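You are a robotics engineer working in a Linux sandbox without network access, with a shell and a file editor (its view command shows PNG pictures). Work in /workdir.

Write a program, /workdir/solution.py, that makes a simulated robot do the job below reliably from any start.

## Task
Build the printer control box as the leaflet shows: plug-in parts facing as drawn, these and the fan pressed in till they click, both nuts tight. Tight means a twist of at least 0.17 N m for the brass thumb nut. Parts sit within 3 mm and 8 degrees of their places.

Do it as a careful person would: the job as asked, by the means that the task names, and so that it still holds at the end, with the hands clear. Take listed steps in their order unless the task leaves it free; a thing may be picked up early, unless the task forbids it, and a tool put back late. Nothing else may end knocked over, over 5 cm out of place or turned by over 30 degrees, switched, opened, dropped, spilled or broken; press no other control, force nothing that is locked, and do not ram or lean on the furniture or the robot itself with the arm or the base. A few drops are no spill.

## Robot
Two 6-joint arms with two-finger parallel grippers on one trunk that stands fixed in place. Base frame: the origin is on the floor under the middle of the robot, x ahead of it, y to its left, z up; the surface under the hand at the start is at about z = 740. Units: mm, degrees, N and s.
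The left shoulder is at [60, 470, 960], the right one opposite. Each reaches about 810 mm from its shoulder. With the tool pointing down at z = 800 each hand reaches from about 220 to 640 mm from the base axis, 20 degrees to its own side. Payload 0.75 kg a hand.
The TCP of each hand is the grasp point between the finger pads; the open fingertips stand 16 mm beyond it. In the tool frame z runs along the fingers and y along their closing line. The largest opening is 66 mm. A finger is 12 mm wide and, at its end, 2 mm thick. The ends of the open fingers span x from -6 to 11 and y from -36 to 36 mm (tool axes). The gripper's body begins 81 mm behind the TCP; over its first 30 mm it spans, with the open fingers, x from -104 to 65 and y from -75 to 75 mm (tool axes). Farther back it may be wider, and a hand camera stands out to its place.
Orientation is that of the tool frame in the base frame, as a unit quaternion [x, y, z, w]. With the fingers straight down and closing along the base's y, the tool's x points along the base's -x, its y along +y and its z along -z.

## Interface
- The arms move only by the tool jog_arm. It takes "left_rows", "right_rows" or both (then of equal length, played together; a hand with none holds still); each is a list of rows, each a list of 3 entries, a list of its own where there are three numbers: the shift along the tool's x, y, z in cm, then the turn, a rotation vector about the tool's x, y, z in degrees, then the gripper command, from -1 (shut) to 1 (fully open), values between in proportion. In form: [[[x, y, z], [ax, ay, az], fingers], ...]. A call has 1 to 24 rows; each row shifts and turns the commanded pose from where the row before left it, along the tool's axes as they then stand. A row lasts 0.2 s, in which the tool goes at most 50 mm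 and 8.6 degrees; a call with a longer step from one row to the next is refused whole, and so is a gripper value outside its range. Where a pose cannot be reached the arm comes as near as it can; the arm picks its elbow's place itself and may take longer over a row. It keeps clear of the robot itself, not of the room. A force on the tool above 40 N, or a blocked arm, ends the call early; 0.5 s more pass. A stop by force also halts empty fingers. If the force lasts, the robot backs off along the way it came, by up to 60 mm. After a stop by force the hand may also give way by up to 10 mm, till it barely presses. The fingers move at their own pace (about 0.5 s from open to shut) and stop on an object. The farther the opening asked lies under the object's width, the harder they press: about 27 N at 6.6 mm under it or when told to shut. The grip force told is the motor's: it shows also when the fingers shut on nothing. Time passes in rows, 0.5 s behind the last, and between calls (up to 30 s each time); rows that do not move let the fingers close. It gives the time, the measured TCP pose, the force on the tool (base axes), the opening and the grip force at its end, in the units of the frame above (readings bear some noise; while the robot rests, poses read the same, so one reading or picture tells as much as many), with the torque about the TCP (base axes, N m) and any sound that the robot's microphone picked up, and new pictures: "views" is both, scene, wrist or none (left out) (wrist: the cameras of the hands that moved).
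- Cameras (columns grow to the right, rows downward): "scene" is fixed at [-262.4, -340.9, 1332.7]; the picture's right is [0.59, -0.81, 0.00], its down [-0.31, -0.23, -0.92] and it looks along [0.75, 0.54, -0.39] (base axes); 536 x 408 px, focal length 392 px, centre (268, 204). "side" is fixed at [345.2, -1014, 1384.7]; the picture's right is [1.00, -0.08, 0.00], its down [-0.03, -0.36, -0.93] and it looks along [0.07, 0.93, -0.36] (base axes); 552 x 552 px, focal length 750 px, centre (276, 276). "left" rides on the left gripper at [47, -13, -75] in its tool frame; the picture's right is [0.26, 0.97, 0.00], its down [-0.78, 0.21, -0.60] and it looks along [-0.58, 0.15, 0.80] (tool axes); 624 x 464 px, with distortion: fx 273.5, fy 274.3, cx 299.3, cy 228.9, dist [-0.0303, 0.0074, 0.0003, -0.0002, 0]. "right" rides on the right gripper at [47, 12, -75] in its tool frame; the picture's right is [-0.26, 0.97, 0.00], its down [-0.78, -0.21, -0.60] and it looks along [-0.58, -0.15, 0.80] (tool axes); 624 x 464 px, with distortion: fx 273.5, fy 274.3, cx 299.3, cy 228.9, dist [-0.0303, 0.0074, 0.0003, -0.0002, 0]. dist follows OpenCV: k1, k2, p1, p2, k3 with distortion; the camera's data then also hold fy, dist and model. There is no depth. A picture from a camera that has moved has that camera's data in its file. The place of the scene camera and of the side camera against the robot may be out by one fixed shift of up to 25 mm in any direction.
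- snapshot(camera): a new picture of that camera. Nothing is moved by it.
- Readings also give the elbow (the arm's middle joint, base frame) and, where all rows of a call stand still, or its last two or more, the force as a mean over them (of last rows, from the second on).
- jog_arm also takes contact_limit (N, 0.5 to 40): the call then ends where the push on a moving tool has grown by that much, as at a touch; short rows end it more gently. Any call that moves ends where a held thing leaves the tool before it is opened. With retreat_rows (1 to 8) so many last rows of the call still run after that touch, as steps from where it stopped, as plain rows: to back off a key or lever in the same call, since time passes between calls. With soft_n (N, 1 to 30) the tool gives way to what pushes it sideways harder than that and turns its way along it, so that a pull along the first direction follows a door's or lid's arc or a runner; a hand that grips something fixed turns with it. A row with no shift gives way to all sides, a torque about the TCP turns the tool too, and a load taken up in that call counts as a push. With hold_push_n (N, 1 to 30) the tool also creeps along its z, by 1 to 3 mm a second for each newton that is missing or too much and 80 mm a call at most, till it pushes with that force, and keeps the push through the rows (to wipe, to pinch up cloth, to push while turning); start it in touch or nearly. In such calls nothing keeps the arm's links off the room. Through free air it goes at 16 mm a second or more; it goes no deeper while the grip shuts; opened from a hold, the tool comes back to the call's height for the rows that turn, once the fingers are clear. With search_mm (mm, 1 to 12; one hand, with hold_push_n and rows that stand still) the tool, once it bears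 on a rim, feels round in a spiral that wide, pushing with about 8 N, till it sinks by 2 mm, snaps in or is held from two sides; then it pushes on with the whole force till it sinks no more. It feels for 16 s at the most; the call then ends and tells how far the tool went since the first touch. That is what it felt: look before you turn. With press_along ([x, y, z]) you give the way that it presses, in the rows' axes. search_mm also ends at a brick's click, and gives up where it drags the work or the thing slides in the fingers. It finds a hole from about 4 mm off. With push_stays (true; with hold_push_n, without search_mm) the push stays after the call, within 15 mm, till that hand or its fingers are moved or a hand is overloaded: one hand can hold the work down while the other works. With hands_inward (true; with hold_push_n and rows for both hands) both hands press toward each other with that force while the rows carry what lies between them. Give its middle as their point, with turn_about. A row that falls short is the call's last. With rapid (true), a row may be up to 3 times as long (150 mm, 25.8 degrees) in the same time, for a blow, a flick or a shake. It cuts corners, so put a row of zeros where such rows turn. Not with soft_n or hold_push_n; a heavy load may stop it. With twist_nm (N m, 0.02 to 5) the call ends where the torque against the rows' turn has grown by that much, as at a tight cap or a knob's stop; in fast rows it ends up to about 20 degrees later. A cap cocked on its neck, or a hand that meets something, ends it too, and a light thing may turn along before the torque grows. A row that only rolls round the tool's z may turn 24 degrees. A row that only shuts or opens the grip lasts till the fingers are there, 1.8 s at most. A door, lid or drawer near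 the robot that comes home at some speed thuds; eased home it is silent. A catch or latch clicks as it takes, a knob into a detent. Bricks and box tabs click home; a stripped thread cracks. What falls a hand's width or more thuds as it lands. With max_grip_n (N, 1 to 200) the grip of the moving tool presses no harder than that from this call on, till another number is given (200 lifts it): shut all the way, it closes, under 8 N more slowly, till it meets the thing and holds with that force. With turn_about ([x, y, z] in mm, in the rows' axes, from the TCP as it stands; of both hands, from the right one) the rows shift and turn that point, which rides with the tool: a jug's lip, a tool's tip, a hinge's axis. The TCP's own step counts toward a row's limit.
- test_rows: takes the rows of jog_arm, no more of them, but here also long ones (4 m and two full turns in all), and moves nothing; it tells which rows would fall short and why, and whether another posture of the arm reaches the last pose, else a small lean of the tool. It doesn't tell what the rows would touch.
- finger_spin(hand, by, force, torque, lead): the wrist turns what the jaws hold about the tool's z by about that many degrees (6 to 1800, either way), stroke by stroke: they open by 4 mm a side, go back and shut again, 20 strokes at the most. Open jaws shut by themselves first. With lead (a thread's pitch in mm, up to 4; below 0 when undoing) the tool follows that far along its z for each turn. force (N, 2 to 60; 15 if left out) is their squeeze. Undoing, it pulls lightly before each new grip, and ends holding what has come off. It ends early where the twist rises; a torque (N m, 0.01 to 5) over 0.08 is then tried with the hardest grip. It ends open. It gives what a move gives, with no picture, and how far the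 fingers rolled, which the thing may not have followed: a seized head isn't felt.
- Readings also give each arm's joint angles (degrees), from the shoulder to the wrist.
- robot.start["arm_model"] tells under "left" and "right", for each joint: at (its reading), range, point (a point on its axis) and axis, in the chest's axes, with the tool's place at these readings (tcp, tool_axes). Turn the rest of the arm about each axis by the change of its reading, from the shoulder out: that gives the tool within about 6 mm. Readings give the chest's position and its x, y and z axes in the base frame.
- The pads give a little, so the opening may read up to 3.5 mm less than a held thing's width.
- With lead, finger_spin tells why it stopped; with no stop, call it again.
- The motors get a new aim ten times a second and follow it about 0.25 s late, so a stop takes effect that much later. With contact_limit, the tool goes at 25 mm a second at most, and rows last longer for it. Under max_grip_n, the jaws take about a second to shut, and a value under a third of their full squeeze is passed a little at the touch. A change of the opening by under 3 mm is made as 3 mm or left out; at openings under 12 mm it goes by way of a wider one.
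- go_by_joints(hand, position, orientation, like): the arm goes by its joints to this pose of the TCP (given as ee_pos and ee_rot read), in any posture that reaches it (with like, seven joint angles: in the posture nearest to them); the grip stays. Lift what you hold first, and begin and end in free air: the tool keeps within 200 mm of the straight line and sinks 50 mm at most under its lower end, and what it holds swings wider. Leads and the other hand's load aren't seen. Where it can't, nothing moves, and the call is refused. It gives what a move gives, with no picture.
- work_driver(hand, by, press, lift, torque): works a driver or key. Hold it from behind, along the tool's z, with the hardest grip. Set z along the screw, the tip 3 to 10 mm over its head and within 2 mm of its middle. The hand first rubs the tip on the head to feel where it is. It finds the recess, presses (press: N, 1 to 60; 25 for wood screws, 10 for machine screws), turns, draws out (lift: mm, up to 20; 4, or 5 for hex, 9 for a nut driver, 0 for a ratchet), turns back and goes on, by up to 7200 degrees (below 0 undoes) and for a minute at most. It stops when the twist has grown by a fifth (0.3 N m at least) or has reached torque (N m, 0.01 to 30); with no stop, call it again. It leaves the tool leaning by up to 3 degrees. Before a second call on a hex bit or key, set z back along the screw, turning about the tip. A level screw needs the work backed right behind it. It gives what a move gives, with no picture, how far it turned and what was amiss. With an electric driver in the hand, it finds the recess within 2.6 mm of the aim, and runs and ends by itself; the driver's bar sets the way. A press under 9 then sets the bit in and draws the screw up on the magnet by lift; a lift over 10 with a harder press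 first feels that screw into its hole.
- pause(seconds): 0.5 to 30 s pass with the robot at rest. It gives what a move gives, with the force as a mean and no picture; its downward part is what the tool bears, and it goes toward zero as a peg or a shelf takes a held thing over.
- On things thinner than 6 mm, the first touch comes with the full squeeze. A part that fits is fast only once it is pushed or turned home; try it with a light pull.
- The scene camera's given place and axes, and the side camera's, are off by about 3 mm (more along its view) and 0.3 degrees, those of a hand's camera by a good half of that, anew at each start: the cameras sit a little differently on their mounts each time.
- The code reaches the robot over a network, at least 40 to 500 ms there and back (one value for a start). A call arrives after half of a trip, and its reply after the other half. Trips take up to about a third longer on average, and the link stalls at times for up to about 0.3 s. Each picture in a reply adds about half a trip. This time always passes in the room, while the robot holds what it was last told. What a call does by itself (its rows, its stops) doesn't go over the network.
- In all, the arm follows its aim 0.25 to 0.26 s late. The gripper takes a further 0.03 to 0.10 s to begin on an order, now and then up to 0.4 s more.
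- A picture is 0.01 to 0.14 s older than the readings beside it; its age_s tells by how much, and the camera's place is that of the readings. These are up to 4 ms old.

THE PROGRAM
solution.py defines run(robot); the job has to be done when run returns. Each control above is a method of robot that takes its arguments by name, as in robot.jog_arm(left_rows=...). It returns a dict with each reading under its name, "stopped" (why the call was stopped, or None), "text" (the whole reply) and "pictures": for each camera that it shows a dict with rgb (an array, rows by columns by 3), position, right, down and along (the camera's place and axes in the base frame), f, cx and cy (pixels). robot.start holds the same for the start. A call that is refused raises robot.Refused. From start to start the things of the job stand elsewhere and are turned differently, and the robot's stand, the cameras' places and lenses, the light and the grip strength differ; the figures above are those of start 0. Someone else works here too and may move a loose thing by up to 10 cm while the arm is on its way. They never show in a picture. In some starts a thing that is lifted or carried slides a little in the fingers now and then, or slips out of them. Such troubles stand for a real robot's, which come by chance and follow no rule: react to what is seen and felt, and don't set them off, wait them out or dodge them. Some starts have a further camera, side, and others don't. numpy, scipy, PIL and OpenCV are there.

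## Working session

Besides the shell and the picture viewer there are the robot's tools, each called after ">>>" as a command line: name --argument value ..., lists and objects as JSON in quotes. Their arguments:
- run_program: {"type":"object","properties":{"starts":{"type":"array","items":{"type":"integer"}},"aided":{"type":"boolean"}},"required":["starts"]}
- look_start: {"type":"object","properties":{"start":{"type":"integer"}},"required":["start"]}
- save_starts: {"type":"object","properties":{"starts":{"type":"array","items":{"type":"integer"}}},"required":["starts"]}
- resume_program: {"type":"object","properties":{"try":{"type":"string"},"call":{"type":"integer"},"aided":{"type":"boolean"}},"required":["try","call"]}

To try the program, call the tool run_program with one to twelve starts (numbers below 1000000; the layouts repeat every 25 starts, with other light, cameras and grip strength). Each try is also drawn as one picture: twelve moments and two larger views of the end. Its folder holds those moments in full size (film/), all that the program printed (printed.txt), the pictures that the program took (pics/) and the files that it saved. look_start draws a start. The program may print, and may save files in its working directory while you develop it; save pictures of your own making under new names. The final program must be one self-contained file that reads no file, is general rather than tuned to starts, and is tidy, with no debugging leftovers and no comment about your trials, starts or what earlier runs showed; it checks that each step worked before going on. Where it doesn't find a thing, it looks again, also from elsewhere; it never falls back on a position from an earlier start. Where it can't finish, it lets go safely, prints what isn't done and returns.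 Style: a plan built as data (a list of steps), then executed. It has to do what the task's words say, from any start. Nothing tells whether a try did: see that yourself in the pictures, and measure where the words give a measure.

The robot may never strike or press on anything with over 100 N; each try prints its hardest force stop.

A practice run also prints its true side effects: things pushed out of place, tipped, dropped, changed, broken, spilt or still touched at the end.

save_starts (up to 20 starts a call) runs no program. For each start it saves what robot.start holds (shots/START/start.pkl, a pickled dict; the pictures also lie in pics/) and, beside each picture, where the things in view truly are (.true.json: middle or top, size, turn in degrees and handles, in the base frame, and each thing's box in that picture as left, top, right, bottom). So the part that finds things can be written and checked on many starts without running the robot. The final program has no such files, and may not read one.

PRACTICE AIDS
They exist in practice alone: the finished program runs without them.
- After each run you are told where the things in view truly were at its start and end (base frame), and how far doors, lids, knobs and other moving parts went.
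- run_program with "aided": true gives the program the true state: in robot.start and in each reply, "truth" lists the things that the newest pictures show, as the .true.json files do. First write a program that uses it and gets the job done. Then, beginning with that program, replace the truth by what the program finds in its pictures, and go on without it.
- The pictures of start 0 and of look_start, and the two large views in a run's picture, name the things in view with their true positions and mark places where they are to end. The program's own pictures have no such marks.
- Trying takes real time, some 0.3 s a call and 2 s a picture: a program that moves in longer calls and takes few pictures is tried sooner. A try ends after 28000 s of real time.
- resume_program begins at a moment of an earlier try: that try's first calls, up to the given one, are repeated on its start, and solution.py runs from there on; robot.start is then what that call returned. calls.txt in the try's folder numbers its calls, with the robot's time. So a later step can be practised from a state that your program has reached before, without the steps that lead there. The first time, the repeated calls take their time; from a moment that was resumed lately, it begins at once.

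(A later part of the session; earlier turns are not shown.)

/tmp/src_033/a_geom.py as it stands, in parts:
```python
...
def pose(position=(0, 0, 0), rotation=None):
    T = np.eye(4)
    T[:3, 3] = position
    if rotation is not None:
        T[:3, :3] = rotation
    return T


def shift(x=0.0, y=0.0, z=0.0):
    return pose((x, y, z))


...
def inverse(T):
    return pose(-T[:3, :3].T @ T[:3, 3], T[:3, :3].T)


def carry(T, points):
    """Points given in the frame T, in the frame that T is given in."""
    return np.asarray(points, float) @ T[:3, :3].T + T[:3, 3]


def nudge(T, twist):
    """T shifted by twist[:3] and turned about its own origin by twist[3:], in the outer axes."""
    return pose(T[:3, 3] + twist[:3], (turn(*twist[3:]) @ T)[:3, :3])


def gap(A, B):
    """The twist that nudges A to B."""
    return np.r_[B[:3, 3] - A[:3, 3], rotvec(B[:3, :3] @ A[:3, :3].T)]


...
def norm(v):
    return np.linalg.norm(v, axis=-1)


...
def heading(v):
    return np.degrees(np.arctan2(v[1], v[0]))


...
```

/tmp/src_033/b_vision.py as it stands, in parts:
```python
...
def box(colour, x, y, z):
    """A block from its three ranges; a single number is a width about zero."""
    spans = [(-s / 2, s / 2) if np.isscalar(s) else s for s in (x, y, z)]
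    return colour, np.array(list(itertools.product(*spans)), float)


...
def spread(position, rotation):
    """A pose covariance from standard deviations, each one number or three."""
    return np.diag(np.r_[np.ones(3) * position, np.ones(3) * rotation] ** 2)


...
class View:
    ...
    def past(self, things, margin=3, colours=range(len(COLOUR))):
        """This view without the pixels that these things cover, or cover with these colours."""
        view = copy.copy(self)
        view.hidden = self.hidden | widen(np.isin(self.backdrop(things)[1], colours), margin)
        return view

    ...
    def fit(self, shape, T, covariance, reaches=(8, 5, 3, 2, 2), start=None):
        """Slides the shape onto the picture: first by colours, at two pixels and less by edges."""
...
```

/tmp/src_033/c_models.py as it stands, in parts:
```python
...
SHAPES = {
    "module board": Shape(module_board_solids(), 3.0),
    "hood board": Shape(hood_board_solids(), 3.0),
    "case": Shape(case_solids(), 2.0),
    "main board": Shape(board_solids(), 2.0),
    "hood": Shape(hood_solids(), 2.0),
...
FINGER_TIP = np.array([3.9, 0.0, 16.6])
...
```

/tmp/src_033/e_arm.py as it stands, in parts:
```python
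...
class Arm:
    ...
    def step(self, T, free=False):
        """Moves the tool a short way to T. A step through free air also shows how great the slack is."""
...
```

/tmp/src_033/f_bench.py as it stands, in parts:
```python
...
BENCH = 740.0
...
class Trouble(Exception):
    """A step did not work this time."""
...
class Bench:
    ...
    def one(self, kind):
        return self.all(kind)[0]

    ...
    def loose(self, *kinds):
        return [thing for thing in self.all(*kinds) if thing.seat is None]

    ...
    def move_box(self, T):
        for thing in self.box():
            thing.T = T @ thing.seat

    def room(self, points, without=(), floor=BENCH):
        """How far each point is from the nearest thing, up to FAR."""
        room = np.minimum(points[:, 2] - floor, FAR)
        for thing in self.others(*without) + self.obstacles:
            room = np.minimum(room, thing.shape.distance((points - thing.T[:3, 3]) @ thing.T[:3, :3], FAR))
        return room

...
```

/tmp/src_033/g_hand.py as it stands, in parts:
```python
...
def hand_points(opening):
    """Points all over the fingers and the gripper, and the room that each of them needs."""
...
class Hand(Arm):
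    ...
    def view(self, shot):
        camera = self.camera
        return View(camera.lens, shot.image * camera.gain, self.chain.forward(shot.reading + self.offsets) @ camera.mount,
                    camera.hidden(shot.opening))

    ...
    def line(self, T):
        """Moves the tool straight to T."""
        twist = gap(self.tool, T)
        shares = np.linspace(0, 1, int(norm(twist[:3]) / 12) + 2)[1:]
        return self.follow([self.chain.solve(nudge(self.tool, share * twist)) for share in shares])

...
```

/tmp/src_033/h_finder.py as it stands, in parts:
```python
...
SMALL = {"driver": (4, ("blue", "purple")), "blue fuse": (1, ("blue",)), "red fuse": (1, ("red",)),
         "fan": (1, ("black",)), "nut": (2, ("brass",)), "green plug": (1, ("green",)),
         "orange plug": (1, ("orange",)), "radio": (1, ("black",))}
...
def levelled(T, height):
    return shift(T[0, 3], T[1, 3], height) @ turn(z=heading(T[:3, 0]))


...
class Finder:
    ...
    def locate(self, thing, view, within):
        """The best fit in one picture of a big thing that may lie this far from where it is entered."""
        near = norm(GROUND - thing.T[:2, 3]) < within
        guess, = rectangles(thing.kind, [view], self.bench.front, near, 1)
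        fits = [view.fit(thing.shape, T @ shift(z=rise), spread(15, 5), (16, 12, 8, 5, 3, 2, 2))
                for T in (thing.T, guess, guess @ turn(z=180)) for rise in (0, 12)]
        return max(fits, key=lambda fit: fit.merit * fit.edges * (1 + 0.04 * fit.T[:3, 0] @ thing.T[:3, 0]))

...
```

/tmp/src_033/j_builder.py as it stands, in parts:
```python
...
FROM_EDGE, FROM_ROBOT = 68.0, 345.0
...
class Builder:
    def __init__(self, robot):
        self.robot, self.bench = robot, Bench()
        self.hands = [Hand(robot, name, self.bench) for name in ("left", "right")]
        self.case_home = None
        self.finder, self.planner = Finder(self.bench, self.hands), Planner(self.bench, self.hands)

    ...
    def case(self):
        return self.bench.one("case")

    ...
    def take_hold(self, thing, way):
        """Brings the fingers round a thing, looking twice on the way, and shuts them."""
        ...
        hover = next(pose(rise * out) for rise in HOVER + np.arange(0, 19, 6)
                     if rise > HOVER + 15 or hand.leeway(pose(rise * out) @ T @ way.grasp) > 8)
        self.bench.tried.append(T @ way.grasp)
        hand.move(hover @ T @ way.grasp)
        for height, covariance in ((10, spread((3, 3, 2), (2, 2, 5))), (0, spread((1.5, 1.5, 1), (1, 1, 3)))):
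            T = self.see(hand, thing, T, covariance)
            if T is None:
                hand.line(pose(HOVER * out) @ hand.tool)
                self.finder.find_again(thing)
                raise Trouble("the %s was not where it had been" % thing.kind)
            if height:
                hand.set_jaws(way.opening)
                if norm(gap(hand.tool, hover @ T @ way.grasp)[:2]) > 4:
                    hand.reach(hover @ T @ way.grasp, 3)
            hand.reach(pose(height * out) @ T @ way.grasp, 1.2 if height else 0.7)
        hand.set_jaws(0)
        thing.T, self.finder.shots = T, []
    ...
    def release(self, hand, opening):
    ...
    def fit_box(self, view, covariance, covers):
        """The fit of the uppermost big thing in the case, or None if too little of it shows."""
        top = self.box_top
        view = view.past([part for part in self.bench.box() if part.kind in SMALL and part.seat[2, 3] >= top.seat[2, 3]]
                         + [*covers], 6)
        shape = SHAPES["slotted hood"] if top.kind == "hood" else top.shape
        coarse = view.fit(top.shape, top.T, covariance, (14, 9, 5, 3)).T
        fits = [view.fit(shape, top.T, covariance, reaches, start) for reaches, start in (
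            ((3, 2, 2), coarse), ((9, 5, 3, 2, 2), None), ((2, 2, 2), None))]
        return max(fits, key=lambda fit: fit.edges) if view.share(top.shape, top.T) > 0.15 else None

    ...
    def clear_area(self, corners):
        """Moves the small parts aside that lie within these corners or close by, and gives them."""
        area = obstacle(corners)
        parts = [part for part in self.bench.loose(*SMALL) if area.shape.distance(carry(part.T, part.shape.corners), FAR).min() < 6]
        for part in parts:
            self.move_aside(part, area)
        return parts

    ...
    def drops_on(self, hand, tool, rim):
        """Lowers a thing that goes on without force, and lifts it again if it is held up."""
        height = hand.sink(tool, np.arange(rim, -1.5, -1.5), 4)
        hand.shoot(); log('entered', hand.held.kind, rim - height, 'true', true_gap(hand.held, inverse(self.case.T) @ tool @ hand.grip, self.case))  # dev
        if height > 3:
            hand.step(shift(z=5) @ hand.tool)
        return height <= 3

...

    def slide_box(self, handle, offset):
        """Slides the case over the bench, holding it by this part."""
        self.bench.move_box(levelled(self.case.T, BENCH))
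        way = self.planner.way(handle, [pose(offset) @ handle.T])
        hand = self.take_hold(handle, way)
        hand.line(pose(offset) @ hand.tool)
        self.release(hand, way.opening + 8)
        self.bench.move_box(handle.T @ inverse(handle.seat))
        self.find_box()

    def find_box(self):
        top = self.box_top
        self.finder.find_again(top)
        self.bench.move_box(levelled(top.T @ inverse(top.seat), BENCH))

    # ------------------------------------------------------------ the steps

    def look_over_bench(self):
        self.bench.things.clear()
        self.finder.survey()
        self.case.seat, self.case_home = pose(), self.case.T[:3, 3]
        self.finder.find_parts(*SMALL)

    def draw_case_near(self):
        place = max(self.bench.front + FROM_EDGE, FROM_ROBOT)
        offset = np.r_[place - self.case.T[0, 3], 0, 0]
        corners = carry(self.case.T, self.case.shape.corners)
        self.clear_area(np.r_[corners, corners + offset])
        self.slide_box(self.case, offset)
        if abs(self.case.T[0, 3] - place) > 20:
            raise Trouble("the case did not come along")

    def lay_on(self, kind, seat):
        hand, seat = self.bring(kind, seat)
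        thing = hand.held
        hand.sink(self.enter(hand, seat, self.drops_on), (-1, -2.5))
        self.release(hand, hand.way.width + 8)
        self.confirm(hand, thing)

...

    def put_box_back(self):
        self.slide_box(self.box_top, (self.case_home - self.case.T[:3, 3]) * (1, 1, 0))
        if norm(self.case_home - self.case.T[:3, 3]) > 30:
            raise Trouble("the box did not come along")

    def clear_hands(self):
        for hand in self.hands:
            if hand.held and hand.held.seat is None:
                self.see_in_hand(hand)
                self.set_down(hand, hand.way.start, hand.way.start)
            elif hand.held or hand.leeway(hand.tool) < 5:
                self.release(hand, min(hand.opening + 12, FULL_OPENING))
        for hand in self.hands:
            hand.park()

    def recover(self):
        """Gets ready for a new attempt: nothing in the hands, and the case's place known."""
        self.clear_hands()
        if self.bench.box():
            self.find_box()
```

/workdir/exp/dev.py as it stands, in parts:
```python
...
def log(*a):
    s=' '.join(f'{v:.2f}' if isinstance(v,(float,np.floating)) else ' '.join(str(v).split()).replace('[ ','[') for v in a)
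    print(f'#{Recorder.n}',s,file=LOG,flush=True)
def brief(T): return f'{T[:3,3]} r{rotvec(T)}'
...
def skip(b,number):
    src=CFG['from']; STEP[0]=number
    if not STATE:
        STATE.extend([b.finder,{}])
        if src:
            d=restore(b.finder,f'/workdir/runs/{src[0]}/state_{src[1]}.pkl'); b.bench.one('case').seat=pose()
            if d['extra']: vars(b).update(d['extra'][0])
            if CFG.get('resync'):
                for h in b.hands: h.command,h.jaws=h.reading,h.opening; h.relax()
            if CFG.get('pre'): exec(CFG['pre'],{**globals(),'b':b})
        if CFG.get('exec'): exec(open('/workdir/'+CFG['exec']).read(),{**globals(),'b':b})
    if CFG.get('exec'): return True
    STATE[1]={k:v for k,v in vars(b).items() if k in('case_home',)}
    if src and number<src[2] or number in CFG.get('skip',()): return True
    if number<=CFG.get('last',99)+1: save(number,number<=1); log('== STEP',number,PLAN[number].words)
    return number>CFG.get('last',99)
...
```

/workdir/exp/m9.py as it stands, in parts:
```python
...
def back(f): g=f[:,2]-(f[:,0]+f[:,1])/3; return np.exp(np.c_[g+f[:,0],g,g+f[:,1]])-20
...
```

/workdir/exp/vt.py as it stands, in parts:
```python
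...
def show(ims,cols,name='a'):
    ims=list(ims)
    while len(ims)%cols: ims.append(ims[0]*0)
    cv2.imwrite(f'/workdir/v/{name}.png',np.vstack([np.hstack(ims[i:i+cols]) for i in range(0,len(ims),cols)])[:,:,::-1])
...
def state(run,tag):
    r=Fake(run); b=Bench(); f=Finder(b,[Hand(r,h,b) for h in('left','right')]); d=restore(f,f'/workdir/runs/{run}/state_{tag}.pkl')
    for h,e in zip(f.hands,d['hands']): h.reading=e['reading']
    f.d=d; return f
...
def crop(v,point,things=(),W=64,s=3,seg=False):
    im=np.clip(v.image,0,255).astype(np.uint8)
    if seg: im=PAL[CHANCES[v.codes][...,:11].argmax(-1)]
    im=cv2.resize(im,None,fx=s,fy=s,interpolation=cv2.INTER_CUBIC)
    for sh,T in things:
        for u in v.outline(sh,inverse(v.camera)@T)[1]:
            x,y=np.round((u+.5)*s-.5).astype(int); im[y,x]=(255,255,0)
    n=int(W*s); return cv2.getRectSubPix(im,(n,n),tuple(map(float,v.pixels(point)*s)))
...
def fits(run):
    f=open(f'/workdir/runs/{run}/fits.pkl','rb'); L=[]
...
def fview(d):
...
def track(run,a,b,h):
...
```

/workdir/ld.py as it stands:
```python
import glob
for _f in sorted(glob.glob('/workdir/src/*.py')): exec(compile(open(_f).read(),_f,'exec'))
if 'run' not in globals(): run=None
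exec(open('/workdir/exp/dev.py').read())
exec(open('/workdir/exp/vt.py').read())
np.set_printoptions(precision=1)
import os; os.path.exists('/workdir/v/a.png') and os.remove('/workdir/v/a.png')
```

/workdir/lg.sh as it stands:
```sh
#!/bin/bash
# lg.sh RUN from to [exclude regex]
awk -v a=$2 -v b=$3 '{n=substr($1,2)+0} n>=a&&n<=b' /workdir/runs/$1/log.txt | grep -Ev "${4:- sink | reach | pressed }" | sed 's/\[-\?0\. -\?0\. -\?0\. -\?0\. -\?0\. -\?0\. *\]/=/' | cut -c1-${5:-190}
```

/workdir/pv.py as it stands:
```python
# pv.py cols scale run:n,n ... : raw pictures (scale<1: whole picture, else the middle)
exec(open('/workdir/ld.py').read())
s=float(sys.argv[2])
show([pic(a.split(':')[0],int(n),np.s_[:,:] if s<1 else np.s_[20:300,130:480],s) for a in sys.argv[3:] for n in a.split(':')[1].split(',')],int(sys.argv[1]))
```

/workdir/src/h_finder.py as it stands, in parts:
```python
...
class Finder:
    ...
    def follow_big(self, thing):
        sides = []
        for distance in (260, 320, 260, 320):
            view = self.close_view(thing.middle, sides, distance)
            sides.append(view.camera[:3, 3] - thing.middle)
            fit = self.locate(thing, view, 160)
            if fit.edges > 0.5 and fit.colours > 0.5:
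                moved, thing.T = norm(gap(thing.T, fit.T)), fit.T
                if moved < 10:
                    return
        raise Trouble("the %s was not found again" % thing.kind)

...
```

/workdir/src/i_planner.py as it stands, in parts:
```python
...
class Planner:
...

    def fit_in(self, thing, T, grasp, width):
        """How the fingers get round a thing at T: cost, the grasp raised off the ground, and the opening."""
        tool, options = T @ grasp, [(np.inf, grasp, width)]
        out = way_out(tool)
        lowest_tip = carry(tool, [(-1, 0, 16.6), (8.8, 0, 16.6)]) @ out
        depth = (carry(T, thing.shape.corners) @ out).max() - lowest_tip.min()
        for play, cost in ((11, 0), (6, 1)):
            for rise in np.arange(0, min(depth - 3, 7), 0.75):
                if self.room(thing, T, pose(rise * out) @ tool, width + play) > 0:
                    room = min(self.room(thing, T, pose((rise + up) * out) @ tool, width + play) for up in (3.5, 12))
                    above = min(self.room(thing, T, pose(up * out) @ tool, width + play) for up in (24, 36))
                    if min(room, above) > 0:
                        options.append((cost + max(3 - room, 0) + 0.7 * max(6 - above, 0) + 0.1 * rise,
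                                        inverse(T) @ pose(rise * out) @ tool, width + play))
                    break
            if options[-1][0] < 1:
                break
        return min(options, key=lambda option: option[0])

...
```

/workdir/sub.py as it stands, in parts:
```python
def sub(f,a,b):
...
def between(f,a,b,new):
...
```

```bash
cd /workdir; python3 sm.py '034_*' | cut -c1-260; for r in runs/034_*; do echo -n "$r clicks: "; grep -c "heard: snap" $r/log.txt | tr '\n' ' '; grep -E "twisted" $r/log.txt | awk '{printf "%s/%s ",$3,$4}'; grep -E "thud|crack" $r/log.txt | cut -c1-30 | tr '\n' ' '; echo; done
```

```text
## 034_start100 [#1685 40min]
## 034_start101
#360 s4 driver w2 w1 #412STOP:the held thing left the tool; the comma #412TRB:left arm was stopped on its way; #426TRB:driver slipped out of fingers; w2 w1 e4.9 snap
#648 s6 driver w1 #664TRB:left hand met something on its way; w1 #712TRB:driver was not gripped; w1 r3.8 #764TRB:driver was caught in box; w1 w3 w2 w1 e5.0 snap pht
#1338 s13 nut w2 SLID w1 #1394STOP:the held thing left the tool; the comma #1394TRB:left arm was stopped on its way; SLID #1409TRB:nut slipped out of fingers; w1 e3.6 [#1825 48min]
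## 034_start102
#745 s8 red w4 w3 SLID w2 w2 w1 e1.2 snap
#1189 s12 hood w1 e2.6 e1.8 e13.6 [#1698 43min]
## 034_start103
#213 s2 main w1 e4.7 SLID e4.8 SLID e-2.4 e-1.2 SLID e4.8 e5.2
#1205 s12 hood w1 e2.4 e2.3 e13.1 [#1862 48min]
## 034_start104
#297 s4 driver w2 w1 e-0.9 r0.0 r-0.0 e-0.2 r-0.1 r-0.1 e-2.1 r0.0 r-0.1 e-0.1 r-0.2 r-0.3 e-0.0 r-0.1 r-0.0 e3.7 snap [#1711 41min]
## 034_start105 [#1583 43min]
## 034_start106
#259 s3 driver w2 w1 e-0.4 r0.1 r0.1 e0.1 r-0.2 r-0.0 e-2.0 r-0.0 r-0.2 e-0.4 r-0.0 r-0.0 e3.9 snap
#797 s8 red w2 #814TRB:red fuse was not where it had been; w2 w1 e0.3 r3.5 snap [#1773 48min]
## 034_start107
#533 s6 driver w2 w1 SLID e0.1 snap
#741 s9 blue w2 SLID w1 e0.8 snap
#994 s12 hood w1 #1013STOP:the held thing left the tool; the comma #1013TRB:right arm was stopped on its way; #1027TRB:hood slipped out of fingers; w1 SLID e13.7
#1088 s13 nut w2 SLID w1 e4.3
#1534 s17 fan w1 SLID e7.0 snap [#1608 49min]
## 034_start108
#522 s6 driver w2 w1 e-4.1 r0.0 r0.1 e2.9 #638STOP:force phf #657TRB:driver did not click; snap pht
#1706 s17 fan w1 SLID e6.8 snap [#1774 46min]
## 034_start109
#329 s3 driver w1 e4.9 phf #411TRB:driver did not click; w3 r-0.6 r-0.5 w2 w1 e-0.3 r-0.2 r-0.2 snap e4.7 [#1868 49min]
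runs/034_start100 clicks: 10 0.30/0 0.30/0 0.26/1 0.26/2 0.30/0 0.30/1 0.26/2 
runs/034_start101 clicks: 10 0.30/1 0.30/2 0.30/1 0.30/2 
runs/034_start102 clicks: 10 0.30/1 0.30/2 0.30/1 0.30/2 
runs/034_start103 clicks: 10 0.30/0 0.30/0 0.26/1 0.26/2 0.30/0 0.30/0 0.26/1 0.26/2 
runs/034_start104 clicks: 10 0.30/1 0.30/2 0.30/1 0.30/2 
runs/034_start105 clicks: 10 0.30/1 0.30/2 0.30/1 0.30/2 
runs/034_start106 clicks: 10 0.30/1 0.30/2 0.30/1 0.30/2 
runs/034_start107 clicks: 10 0.30/0 0.30/0 0.26/1 0.26/2 0.30/0 0.30/1 0.26/2 
runs/034_start108 clicks: 10 0.30/1 0.30/2 0.30/0 0.30/0 0.26/1 0.26/2 
runs/034_start109 clicks: 10 0.30/1 0.30/2 0.30/0 0.30/0 0.26/0 0.26/1 0.22/2 
```

```bash
cd /workdir; for k in "main board" hood nut; do echo "$k:"; grep -h "entered $k" runs/0{25,28}_*/log.txt runs/03[34]_*/log.txt | sed "s/.*entered $k //" | awk '{printf "%.1f ",$1}' | tr ' ' '\n' | sort -n | tr '\n' ' '; echo; done; grep -h "entered main board" runs/0{22,24,25,28}_*/log.txt | cut -c1-120 | awk '$5<6.3'; ./lg.sh 034_start103 213 300 'reach|sink' 150; ./lg.sh 034_start101 1780 1830 'reach|sink' 150
```

```text
main board:
-2.4 -1.2 4.7 4.8 4.8 5.2 6.2 6.4 6.5 6.5 6.5 6.5 6.6 6.7 6.7 6.7 6.8 6.8 6.9 6.9 6.9 6.9 6.9 6.9 7.0 7.0 7.0 7.0 7.0 7.0 7.0 7.1 7.1 7.2 7.2 7.2 7.3 7.3 7.3 7.3 7.4 7.5 7.6 
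hood:
1.8 2.0 2.3 2.4 2.6 12.5 12.6 12.9 13.1 13.4 13.4 13.5 13.6 13.6 13.6 13.7 13.7 13.7 13.8 13.8 13.9 13.9 13.9 14.0 14.0 14.0 14.0 14.0 14.0 14.0 14.0 14.1 14.1 14.1 14.1 14.2 14.2 14.3 14.4 14.4 14.5 
nut:
2.6 3.3 3.6 3.8 3.9 4.0 4.0 4.1 4.1 4.2 4.2 4.2 4.2 4.2 4.2 4.2 4.2 4.2 4.3 4.3 4.3 4.3 4.3 4.3 4.3 4.3 4.3 4.3 4.3 4.3 4.3 4.4 4.4 4.4 4.4 4.4 4.4 4.4 4.5 4.5 4.5 4.5 4.5 4.5 4.5 4.6 4.6 4.6 4.6 4.6 4.6 4.6 4.6 4.7 4.7 4.7 4.7 4.7 4.7 4.7 4.7 4.7 4.8 4.8 4.8 4.8 4.8 4.8 4.9 4.9 4.9 5.0 
#246 entered main board 1.16 true [-0. -0. 0.2] yaw-0 tilt0 case[399, 64]-89
#262 entered main board 1.25 true [1. -2.5 0.2] yaw-0 tilt0 case[398, 66]-89
#261 entered main board 6.16 true [1. -1. 0.2] yaw0 tilt0 case[399, 63]-89
#235 entered main board 6.21 true [0. -1. 0.2] yaw0 tilt0 case[400, 112]-90
#213 == STEP 2 lay the main board on its pins
#213 way main board 6 0.02 [('left', 14, 6, 0, [397, 65, 753], 0)] 2
#217 box case 0.62 0.89 [-2.3 -0. -2.6 -1.6 -0.2 0.5]
#222 see main board 0.66 0.90 [0. -1. 0.5 -0.4 -0.1 0. ] -0.76
#226 see main board 0.62 0.89 [0.1 -0.3 -0.1 0.1 -0.1 -0.2] -0.35
#231 grip 14 13.30
#236 in hand NEW 0.40 0.60 0.89 [-0.6 -0. -0.3 0. -0.1 -0. ] 13.30
#240 in hand  0.62 0.64 0.83 [0. -0. -0.1 0.1 0. 0. ] 13.30
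#243 in hand  0.49 0.60 0.84 [0.1 0.1 -0.1 -1. 0.4 -0.1] 13.30
#247 feeler [0. 0.]
#256 entered main board 4.66 true None
#262 in hand SLID 0.46 0.59 0.82 [0.4 0.1 0. -0.1 2. 0.2] 13.30
#266 feeler [2.5 0. ]
#275 entered main board 4.81 true None
#279 in hand SLID 0.42 0.57 0.81 [0.4 0.1 -0.3 -0.6 2.4 0.1] 13.30
#284 feeler [-2.5 0. ]
#289 entered main board -2.37 true None
#293 in hand  0.45 0.53 0.82 [0.3 0. 0.1 0.2 1.9 -0.1] 13.30
#297 feeler [0. 2.2]
#1782 in hand  0.83 0.83 0.98 [-0.1 0. 0. 0. -0.2 -0. ] 38.90
#1782 box hood 0.82 0.97 [0.1 0.3 -0. -0. -0. 0. ]
#1783 feeler [0. 0.]
#1789 entered fan 0.63 true None
#1790 pressed 6 [-0.4 -0.5 0.9] [2.5, 3.7, 13.5] False
#1791 pressed 9 [-0.2 -0.3 0.7] [-6.2, -8.3, 13.9] False
#1792 !! ['heard: snap']
#1792 pressed 12 [-0.1 -0.2 -0.1] [-7.4, -9.8, 16.7] True
#1799 released True None
#1799 == STEP 18 slide the box back to its place
#1799 way hood 0 0.47 [('left', 46, 14, 14, [510, 53, 756], 0)] 2
#1804 see hood 0.82 0.94 [0.1 -1.6 -1.3 0.1 0.1 0.4] -14.47
#1809 see hood 0.84 0.91 [0.4 -0.5 0.3 0.3 -0.2 -0.2] -14.30
#1815 grip 46.60 46.00
#1824 == STEP 19 take the hands clear
#1825 real 2857.80 cpu 150.34
```

View /workdir/start0/pics/000_scene.png

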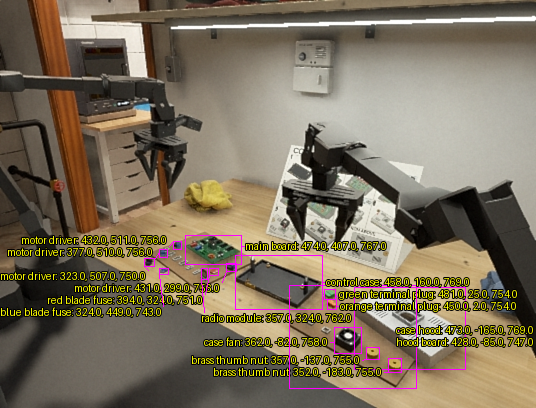

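```bash
cd /workdir; export OMP_NUM_THREADS=1; cat > /tmp/t.py <<'E'
exec(open('/workdir/ld.py').read())
for run in sorted(glob.glob('runs/03[34]_*')):
    run=run[5:]; last=None; out=[]
    for d in fits(run):
        if d['tag']=='box' and d['edges']>.5:
            p=np.r_[d['T'][:2,3],(heading(d['T'][:3,0])+180)%180-180]
            if last is None: out.append(str(p.round().astype(int)))
            elif norm((p-last)[:2])>7 or abs(p[2]-last[2])>3: out.append(f"#{d['n']}{(p-last).round().astype(int)}")
            last=p
    print(run,*out,'end',last.round().astype(int))
for d in fits('033_start43'):
    if d['n']>1625: print(d['n'],d['tag'],d['kind'],d['hand'],d['T'][:3,3],round(heading(d['T'][:3,0])),round(d['edges'],2))
E
python3 /tmp/t.py
```

```text
033_start37 [359 160 -90] end [362 159 -90]
033_start38 [447 122 -89] end [448 121 -90]
033_start39 [349 162 -90] end [348 159 -89]
033_start40 [353 111 -89] end [349 113 -91]
033_start41 [401  59 -90] end [402  61 -90]
033_start42 [348 159 -90] end [350 159 -90]
033_start43 [406  58 -89] end [407  54 -90]
033_start45 [398  64 -89] end [399  63 -89]
033_start46 [401 117 -89] end [401 120 -91]
033_start69 [349 114 -91] end [346 114 -92]
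034_start100 [347 163 -90] end [349 162 -89]
034_start101 [357  57 -90] #734[26 -9  9] end [382  48 -82]
034_start102 [412  65 -90] end [412  63 -90]
034_start103 [395  65 -88] end [394  65 -89]
034_start104 [348 112 -90] end [349 111 -88]
034_start105 [405  61 -89] end [405  63 -88]
034_start106 [397 115 -89] end [397 113 -89]
034_start107 [349  61 -89] end [348  58 -91]
034_start108 [348  67 -89] end [349  60 -90]
034_start109 [350 112 -90] end [347 114 -91]
1649 see hood left [415.1  49.4 753.9] -90 0.7
1664 see hood left [415.3  22.  753.8] -90 0.87
1670 see hood left [415.1  21.8 753.3] -90 0.78
```

```bash
cd /workdir; export OMP_NUM_THREADS=1; ./lg.sh 034_start101 648 800 'reach|sink|halo' 190; python3 pv.py 4 0.5 034_start101:654,668,680,700,706,716,728,734
```

```text
#648 released True None
#648 == STEP 6 plug the driver into socket E
#648 way driver 121 13.08 [('left', 16, 0, 1, [484, 148, 754], 123)] 78
#653 see driver 0.77 0.86 [0.6 -1.4 -0.2 1.4 1.1 0.5] 0.17
#659 see driver 0.72 0.88 [0. -0.1 -0.2 0.6 0.1 -0.2] 0.30
#664 TROUBLE the left hand met something on its way
#673 way driver 121 12.79 [('left', 16, 0, 1, [484, 148, 754], 123)] 48
#677 see driver 0.71 0.77 [0.4 0. -0.3 -0.4 0.3 -0. ] 0.31
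#683 see driver 0.71 0.78 [-0.1 -0. -0.2 -0.2 0.2 -0.5] 0.38
#689 grip 16.58 2.80
#706 search driver [348. 68. 760.6] [('driver', 0.34, 0.5, 126), ('blue fuse', 0.57, 0.84, 312)]
#712 search driver [428. 32. 753.] [('driver', 0.72, 0.94, 1017), ('blue fuse', 0.44, 0.82, 577)]
#712 TROUBLE the driver was not gripped
#719 way driver 4 0.08 [('left', 13, 0, 4, [418, 10, 753], 0)] 2
#723 see driver 0.87 0.84 [-0.5 -0.3 -0.4 0.2 1. -1.1] 2.32
#727 see driver 0.68 0.81 [-0.1 0.1 -0. -0.3 0.7 1.8] 1.30
#732 grip 13.50 12.40
#734 box main board 0.58 0.94 [2.6 -0.1 0.6 0.2 0.7 0.1]
#738 rose 3.89 0.56
#758 search driver [436. 20. 761.2] [('driver', 0.33, 0.41, 52), ('blue fuse', 0.33, 0.27, -37)]
#764 search driver [524. 88. 753.] [('driver', 0.76, 0.87, 833), ('blue fuse', 0.49, 0.69, 193)]
#764 TROUBLE the driver was caught in the box
#768 way driver 94 13.87 [('left', 22, 25, 24, [509, 152, 748], 95)] 2
#772 see driver 0.83 0.94 [-0.7 -0.1 -0.2 0.3 0.7 -0.1] 0.36
#777 see driver 0.84 0.94 [0.2 -0. 0. -0.5 0.2 -0.2] 0.03
#780 grip 22.22 20.50
#785 in hand NEW 0.71 0.78 0.95 [-0.2 -0.1 -0.2 0.1 -0.5 -1. ] 20.50
#789 in hand  0.64 0.82 0.94  20.50
```

View /workdir/v/a.png

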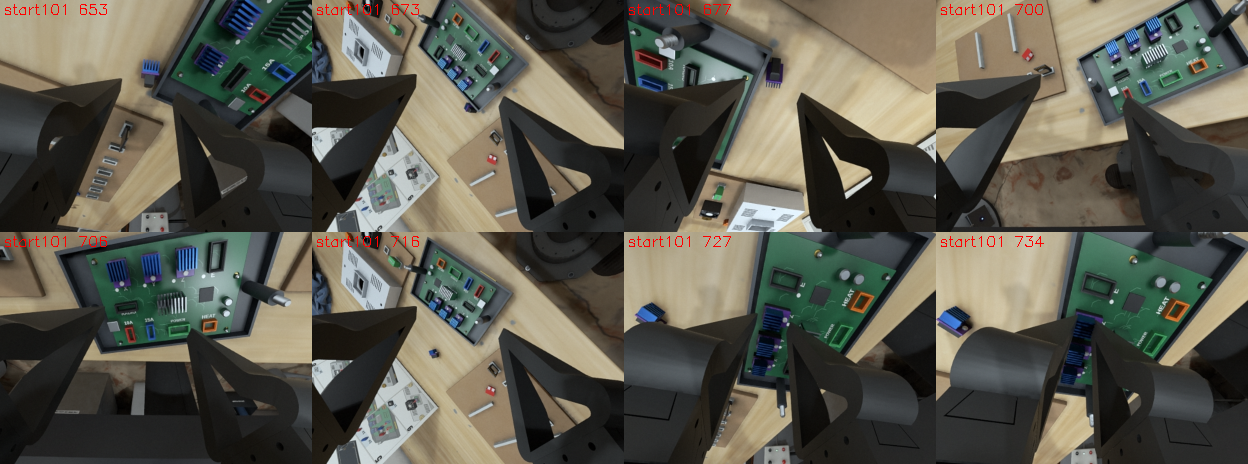

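```bash
cd /workdir; export OMP_NUM_THREADS=1; cat > /tmp/t.py <<'E'
exec(open('/workdir/ld.py').read())
run='034_start101'; f=state(run,6); case=f.bench.one('case'); print('case',brief(case.T))
track(run,654,666,'left'); track(run,678,692,'left')
ims=[]
for d in fits(run):
    if 650<d['n']<690 and d['tag']=='see':
        v=fview(d); T=d['T']; m=carry(T,SHAPES['driver'].middle)
        fb=v.fit(SHAPES['main board'],f.bench.one('main board').T,spread(5,1.5),(14,9,5,3,2,2))
        print(d['n'],m,carry(inverse(case.T),m),'tool',carry(inverse(case.T),carry(d['tool'],FINGER_TIP)),(inverse(case.T)@d['tool'])[:3,1],'board',gap(f.bench.one('main board').T,fb.T),round(fb.edges,2))
        ims.append(crop(v,m,[(SHAPES['driver'],T),(SHAPES['case'],case.T)],150,2))
show(ims,4)
E
python3 /tmp/t.py
```

```text
case [357.4  56.7 739.2] r[  0.2  -0.4 -90.2]
654 j 421 149 791 q 43 40 83 -3 60 140 o 27 F -3 2 1
655 g 422 147 791 q 43 41 80 -4 62 141 o 27 F -7 7 1
656 g 422 146 775 q 43 43 80 -4 61 141 o 27 F -9 7 2
657 g 423 145 775 q 43 43 80 -4 60 141 o 27 F 1 -2 -1
660 g 424 145 776 q 43 43 80 -4 60 141 o 27 F -7 5 1
661 g 424 146 771 q 43 44 80 -4 60 141 o 27 F -10 9 9
662 g 424 145 771 q 43 44 80 -4 60 140 o 27 F -6 6 5
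663 g 425 145 771 q 43 44 80 -4 60 140 o 27 F -10 10 10
664 g 425 145 771 q 43 44 80 -4 60 140 o 27 F -3 6 13
665 g 424 145 771 q 43 44 79 -4 61 140 o 27 F -3 4 -1
666 j 424 145 771 q 43 44 79 -4 61 140 o 39 F 0 1 -1
678 j 423 137 794 q 44 41 80 -3 61 -39 o 28 F 2 -2 2
679 g 423 138 794 q 44 41 80 -3 61 -40 o 28 F 1 0 3
680 g 425 140 776 q 43 43 80 -3 59 -40 o 28 F 2 -2 3
681 g 424 139 775 q 43 43 81 -2 58 -41 o 28 F 8 -8 -3
684 g 423 139 775 q 43 43 81 -2 58 -41 o 28 F 3 -5 1
685 g 422 141 764 q 43 44 81 -2 57 -41 o 28 F -1 1 3
686 g 423 141 764 q 43 44 81 -2 57 -41 o 28 F -9 7 2
687 g 422 141 764 q 43 44 81 -2 57 -41 o 28 F 4 -3 -4
688 g 423 140 765 q 43 44 81 -2 57 -41 o 28 F 4 -5 -4
689 j 423 139 767 q 43 44 81 -2 57 -42 o 2 F 5 -6 0
690 g 423 140 767 q 43 44 81 -2 57 -42 o 2 F 0 0 0
691 j 423 139 767 q 43 44 81 -2 57 -42 o 27 F 3 -3 -1
692 g 423 140 768 q 43 44 81 -2 57 -42 o 27 F 2 -3 -4
653 [424.8 134.  749. ] [-77.5  67.2   9.6] tool [-79.5  66.9  38. ] [ 0.2 -1.   0. ] board [ 0.4 -0.6  1.5  0.1  0.4  0.2] 0.51
659 [424.8 133.8 748.9] [-77.4  67.2   9.5] tool [-76.3  67.8  20. ] [ 0.2 -1.   0. ] board [ 0.  -0.6  1.1  0.   0.7  0.1] 0.47
677 [424.5 135.5 748.9] [-79.   67.    9.5] tool [-75.3  67.   40.5] [-0.2  1.  -0. ] board [-0.1  0.4  0.5  0.3 -0.6  0.1] 0.63
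683 [424.4 135.5 748.8] [-79.   66.9   9.4] tool [-77.6  67.5  20.6] [-0.2  1.  -0. ] board [ 1.1  1.8  1.7  1.4 -1.3  0.2] 0.37
```

View /workdir/v/a.png

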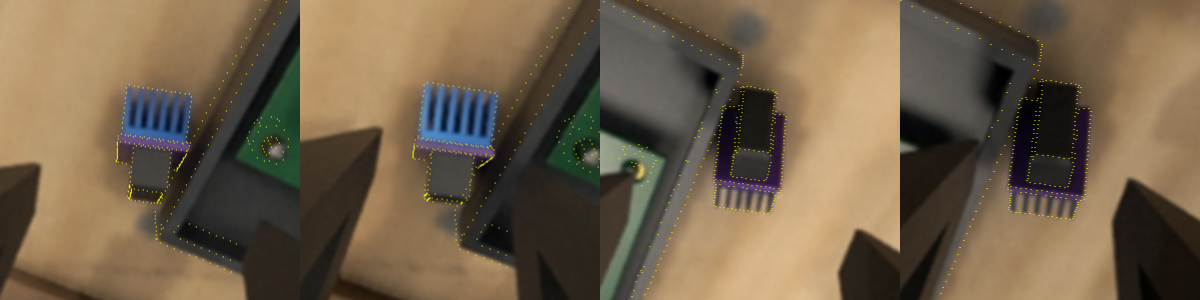

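```bash
cd /workdir; export OMP_NUM_THREADS=1; python3 - <<'E'
exec(open('/workdir/sub.py').read())
# A
sub('i','''                if self.room(thing, T, pose(rise * out) @ tool, width + play) > 0:
''','''                if self.room(thing, T, pose(rise * out) @ tool, width + play) > 0 and self.shuts(thing, pose(rise * out) @ tool, width):
''')
sub('i','''    def fit_in(self''','''    def shuts(self, thing, tool, width):
        """Whether nothing but the thing stands between the fingers."""
        return self.bench.room(carry(tool, hand_points(round(width + 2))[0]), [thing]).min() > -0.3

    def fit_in(self''')
# B
s=open('src/j_builder.py').read()
s=s.replace('self.finder.find_again(','self.find_again(')
open('src/j_builder.py','w').write(s)
between('j','    def slide_box(self','    # ------------------------------------------------------------ the steps','''    def slide_box(self, goal):
        """Slides the case over the bench to this pose, holding the uppermost big thing in it."""
        handle = self.box_top
        self.bench.move_box(levelled(self.case.T, BENCH))
        way = self.planner.way(handle, [goal @ handle.seat])
        hand = self.take_hold(handle, way)
        tool = levelled(goal @ handle.seat, 0) @ inverse(levelled(handle.T, 0)) @ hand.tool
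        hand.line(tool)
        # The drag of the case holds the soft arm back.
        hand.line(nudge(tool, np.clip(gap(hand.tool, tool), -10, 10) * (1, 1, 0, 0, 0, 0)))
        self.release(hand, way.opening + 8)
        self.bench.move_box(handle.T @ inverse(handle.seat))
        self.find_box()
        miss = gap(self.case.T, goal)
        log('slid', miss)  # dev
        if norm(miss[:2]) > 20 or abs(miss[5]) > 10:
            raise Trouble("the case did not come along")

    def find_box(self):
        top = self.box_top
        self.finder.find_again(top)
        self.bench.move_box(levelled(top.T @ inverse(top.seat), BENCH))

    def find_again(self, thing):
        """Looks for a thing that has gone astray; for a small one after the box, lest a part in that be taken for it."""
        if thing.kind in SMALL:
            with contextlib.suppress(Trouble):
                self.find_box()
        self.finder.find_again(thing)

''')
sub('j','''self.case.seat, self.case_home = pose(), self.case.T[:3, 3]''','''self.case.seat, self.case_home = pose(), levelled(self.case.T, BENCH)''')
between('j','    def draw_case_near(self','    def lay_on(','''    def draw_case_near(self):
        self.work_place = shift(max(self.bench.front + FROM_EDGE, FROM_ROBOT) - self.case_home[0, 3]) @ self.case_home
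        corners = self.case.shape.corners
        self.clear_area(np.r_[carry(self.case.T, corners), carry(self.work_place, corners)])
        self.slide_box(self.work_place)

''')
between('j','    def put_box_back(self','    def clear_hands(','''    def put_box_back(self):
        self.work_place = None
        self.slide_box(self.case_home)

''')
sub('j','''        self.case_home = None
''','''        self.case_home = self.work_place = None
''')
between('j','    def recover(self','            self.find_box()','''    def recover(self):
        """Gets ready for a new attempt: nothing in the hands, and the case where it is worked on."""
        self.clear_hands()
        if self.bench.box():
''') if 0 else None
s=open('src/j_builder.py').read()
i=s.index('    def recover(self')
s=s[:i]+'''    def recover(self):
        """Gets ready for a new attempt: nothing in the hands, and the case seen where it is worked on."""
        self.clear_hands()
        with contextlib.suppress(Trouble):
            if self.bench.box():
                self.find_box()
            if self.work_place is not None and norm(gap(self.case.T, self.work_place)[:2]) > 35:
                self.draw_case_near()
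'''
open('src/j_builder.py','w').write(s)
# C
sub('j','''                         + [*covers], 6)''','''                         + self.bench.loose("main board", "hood") + [*covers], 6)''')
sub('h','''            fit = self.locate(thing, view, 160)''','''            fit = self.locate(thing, view.past([big for big in self.bench.loose("main board", "hood") if big is not thing]), 160)''')
# F
sub('j','''        if height > 3:
            hand.step(shift(z=5) @ hand.tool)
        return height <= 3''','''        held_up = height > min(rim - 2, 4)
        if held_up:
            hand.step(shift(z=5) @ hand.tool)
        return not held_up''')
E
grep -n "find_again" src/j_builder.py; sed -i "s/if k in('case_home',)/if k in('case_home','work_place')/" exp/dev.py; cat exp/plansim.py
```

```text
82:                self.find_again(thing)
94:            self.find_again(thing)
126:            self.find_again(thing)
174:                self.find_again(thing)
199:            self.find_again(thing)
224:            self.find_again(things[0])
340:            self.find_again(thing)
365:        self.finder.find_again(top)
368:    def find_again(self, thing):
373:        self.finder.find_again(thing)
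449:            self.find_again(part)
exec(open('/workdir/ld.py').read())
LINES=[]
log=lambda *a: LINES.append(' '.join(str(x) for x in a))
RUNS={}
for p in sorted(glob.glob('/workdir/runs/02[2-9]_start*/state_1.pkl')+glob.glob('/workdir/runs/03*_start*/state_1.pkl')):
    run=p.split('/')[-2]; RUNS[int(run.split('start')[1])%25]=run
class Dry(Builder):
    def __init__(s,f):
        s.bench,s.hands,s.finder=f.bench,f.hands,f; s.planner=Planner(f.bench,f.hands); s.moves=[]
        f.find_parts=lambda *a:None; f.find_again=lambda *a:None
    def pick_up(s,thing,way):
        h=way.hand; h.held,h.way=thing,way; s.bench.tried.append(thing.T@way.grasp); s.moves.append((thing.kind,h.name[0],int(lean_of(thing.T@way.grasp)),int(lean_of(way.goal@way.grasp)),way.rest is not None)); return h
    def set_down(s,h,goal,rest): s.bench.rested.append(rest); h.held.T=rest; h.held=None
    def hover(s,h,t): return t
    def slide_box(s,handle,offset):
        s.planner.way(handle,[pose(offset)@handle.T]); s.bench.move_box(pose(offset)@s.case.T)
    def lay_on(s,kind,seat):
        h,seat=s.bring(kind,seat); t=h.held; t.seat=seat; t.T=s.case.T@seat; h.held=None
        return t
    def plug_in(s,kind,seat):
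        t=s.lay_on(kind,seat); s.planner.reach_down(*s.pressing_poses(t))
    def screw_tight(s,seat):
        nut=s.bench.built_in('nut',seat); s.planner.reach_down(np.array([nut.T @ turn(z=yaw) @ ON_NUT for yaw in range(0, 360, 30)]), 38)
    def clear_hands(s): pass
def sim(k,x,y,seed=None):
    f=state(RUNS[k],1); f.shots=[]; b=f.bench; c=b.one('case'); c.seat=pose()
    D=shift(x-c.T[0,3],y-c.T[1,3],0) if x else pose()
    for t in b.things+b.obstacles[1:]: t.T=D@t.T
    b.front+=D[0,3]; note=''
    if seed is not None:
        rng=np.random.default_rng(seed); L=[t for t in b.loose(*SMALL,'hood','main board') if t.kind!='radio']
        for t in rng.choice(L,5,replace=False):
            T0=t.T
            for _ in range(50):
                t.T=shift(*rng.uniform(-70,70,2),0)@T0@pose(t.shape.middle)@pose(-t.shape.middle)
                lv=b.level(carry(t.T,t.shape.corners)) if t.kind in SMALL else np.array([748.])
                if np.ptp(lv)>0 or lv.max()>750: continue
                if t.kind in SMALL: t.T=shift(z=lv.max()-carry(t.T,t.shape.corners)[:,2].min())@t.T
                if b.room(carry(t.T,t.shape.points)+[0,0,1.5+6*(t.kind in BIG)],[t],0).min()>0.5 and t.middle[0]>b.front+40: break
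            else: t.T=T0
    B=Dry(f); B.case_home=c.T[:3,3]; out=[]; t0=time.time()
    for n,step in enumerate(PLAN[1:],1):
        b.tried,b.rested=[],[]
        try: getattr(B,step.action.__name__)(*step.details)
        except Trouble as e:
            kind=step.details[0] if step.details and isinstance(step.details[0],str) else None
            out.append(f'FAIL s{n} {e} '+str([(t.middle.astype(int).tolist(),int(angle(t.T[:3,2],UP))) for t in b.loose(kind)]))
            for t in b.loose(kind)[:1]: t.seat=step.details[1]; t.T=c.T@t.seat
    print(k,(x,y),seed,'moves',len(B.moves),[m for m in B.moves if m[0] in BIG and m[4]],'steep',sum(max(m[2:4])>47 for m in B.moves),out,int(time.time()-t0),'s',flush=True)
    return B
if __name__=='__main__':
    for k,x,y,seed in eval(sys.argv[1]): sim(k,x,y,seed)
```

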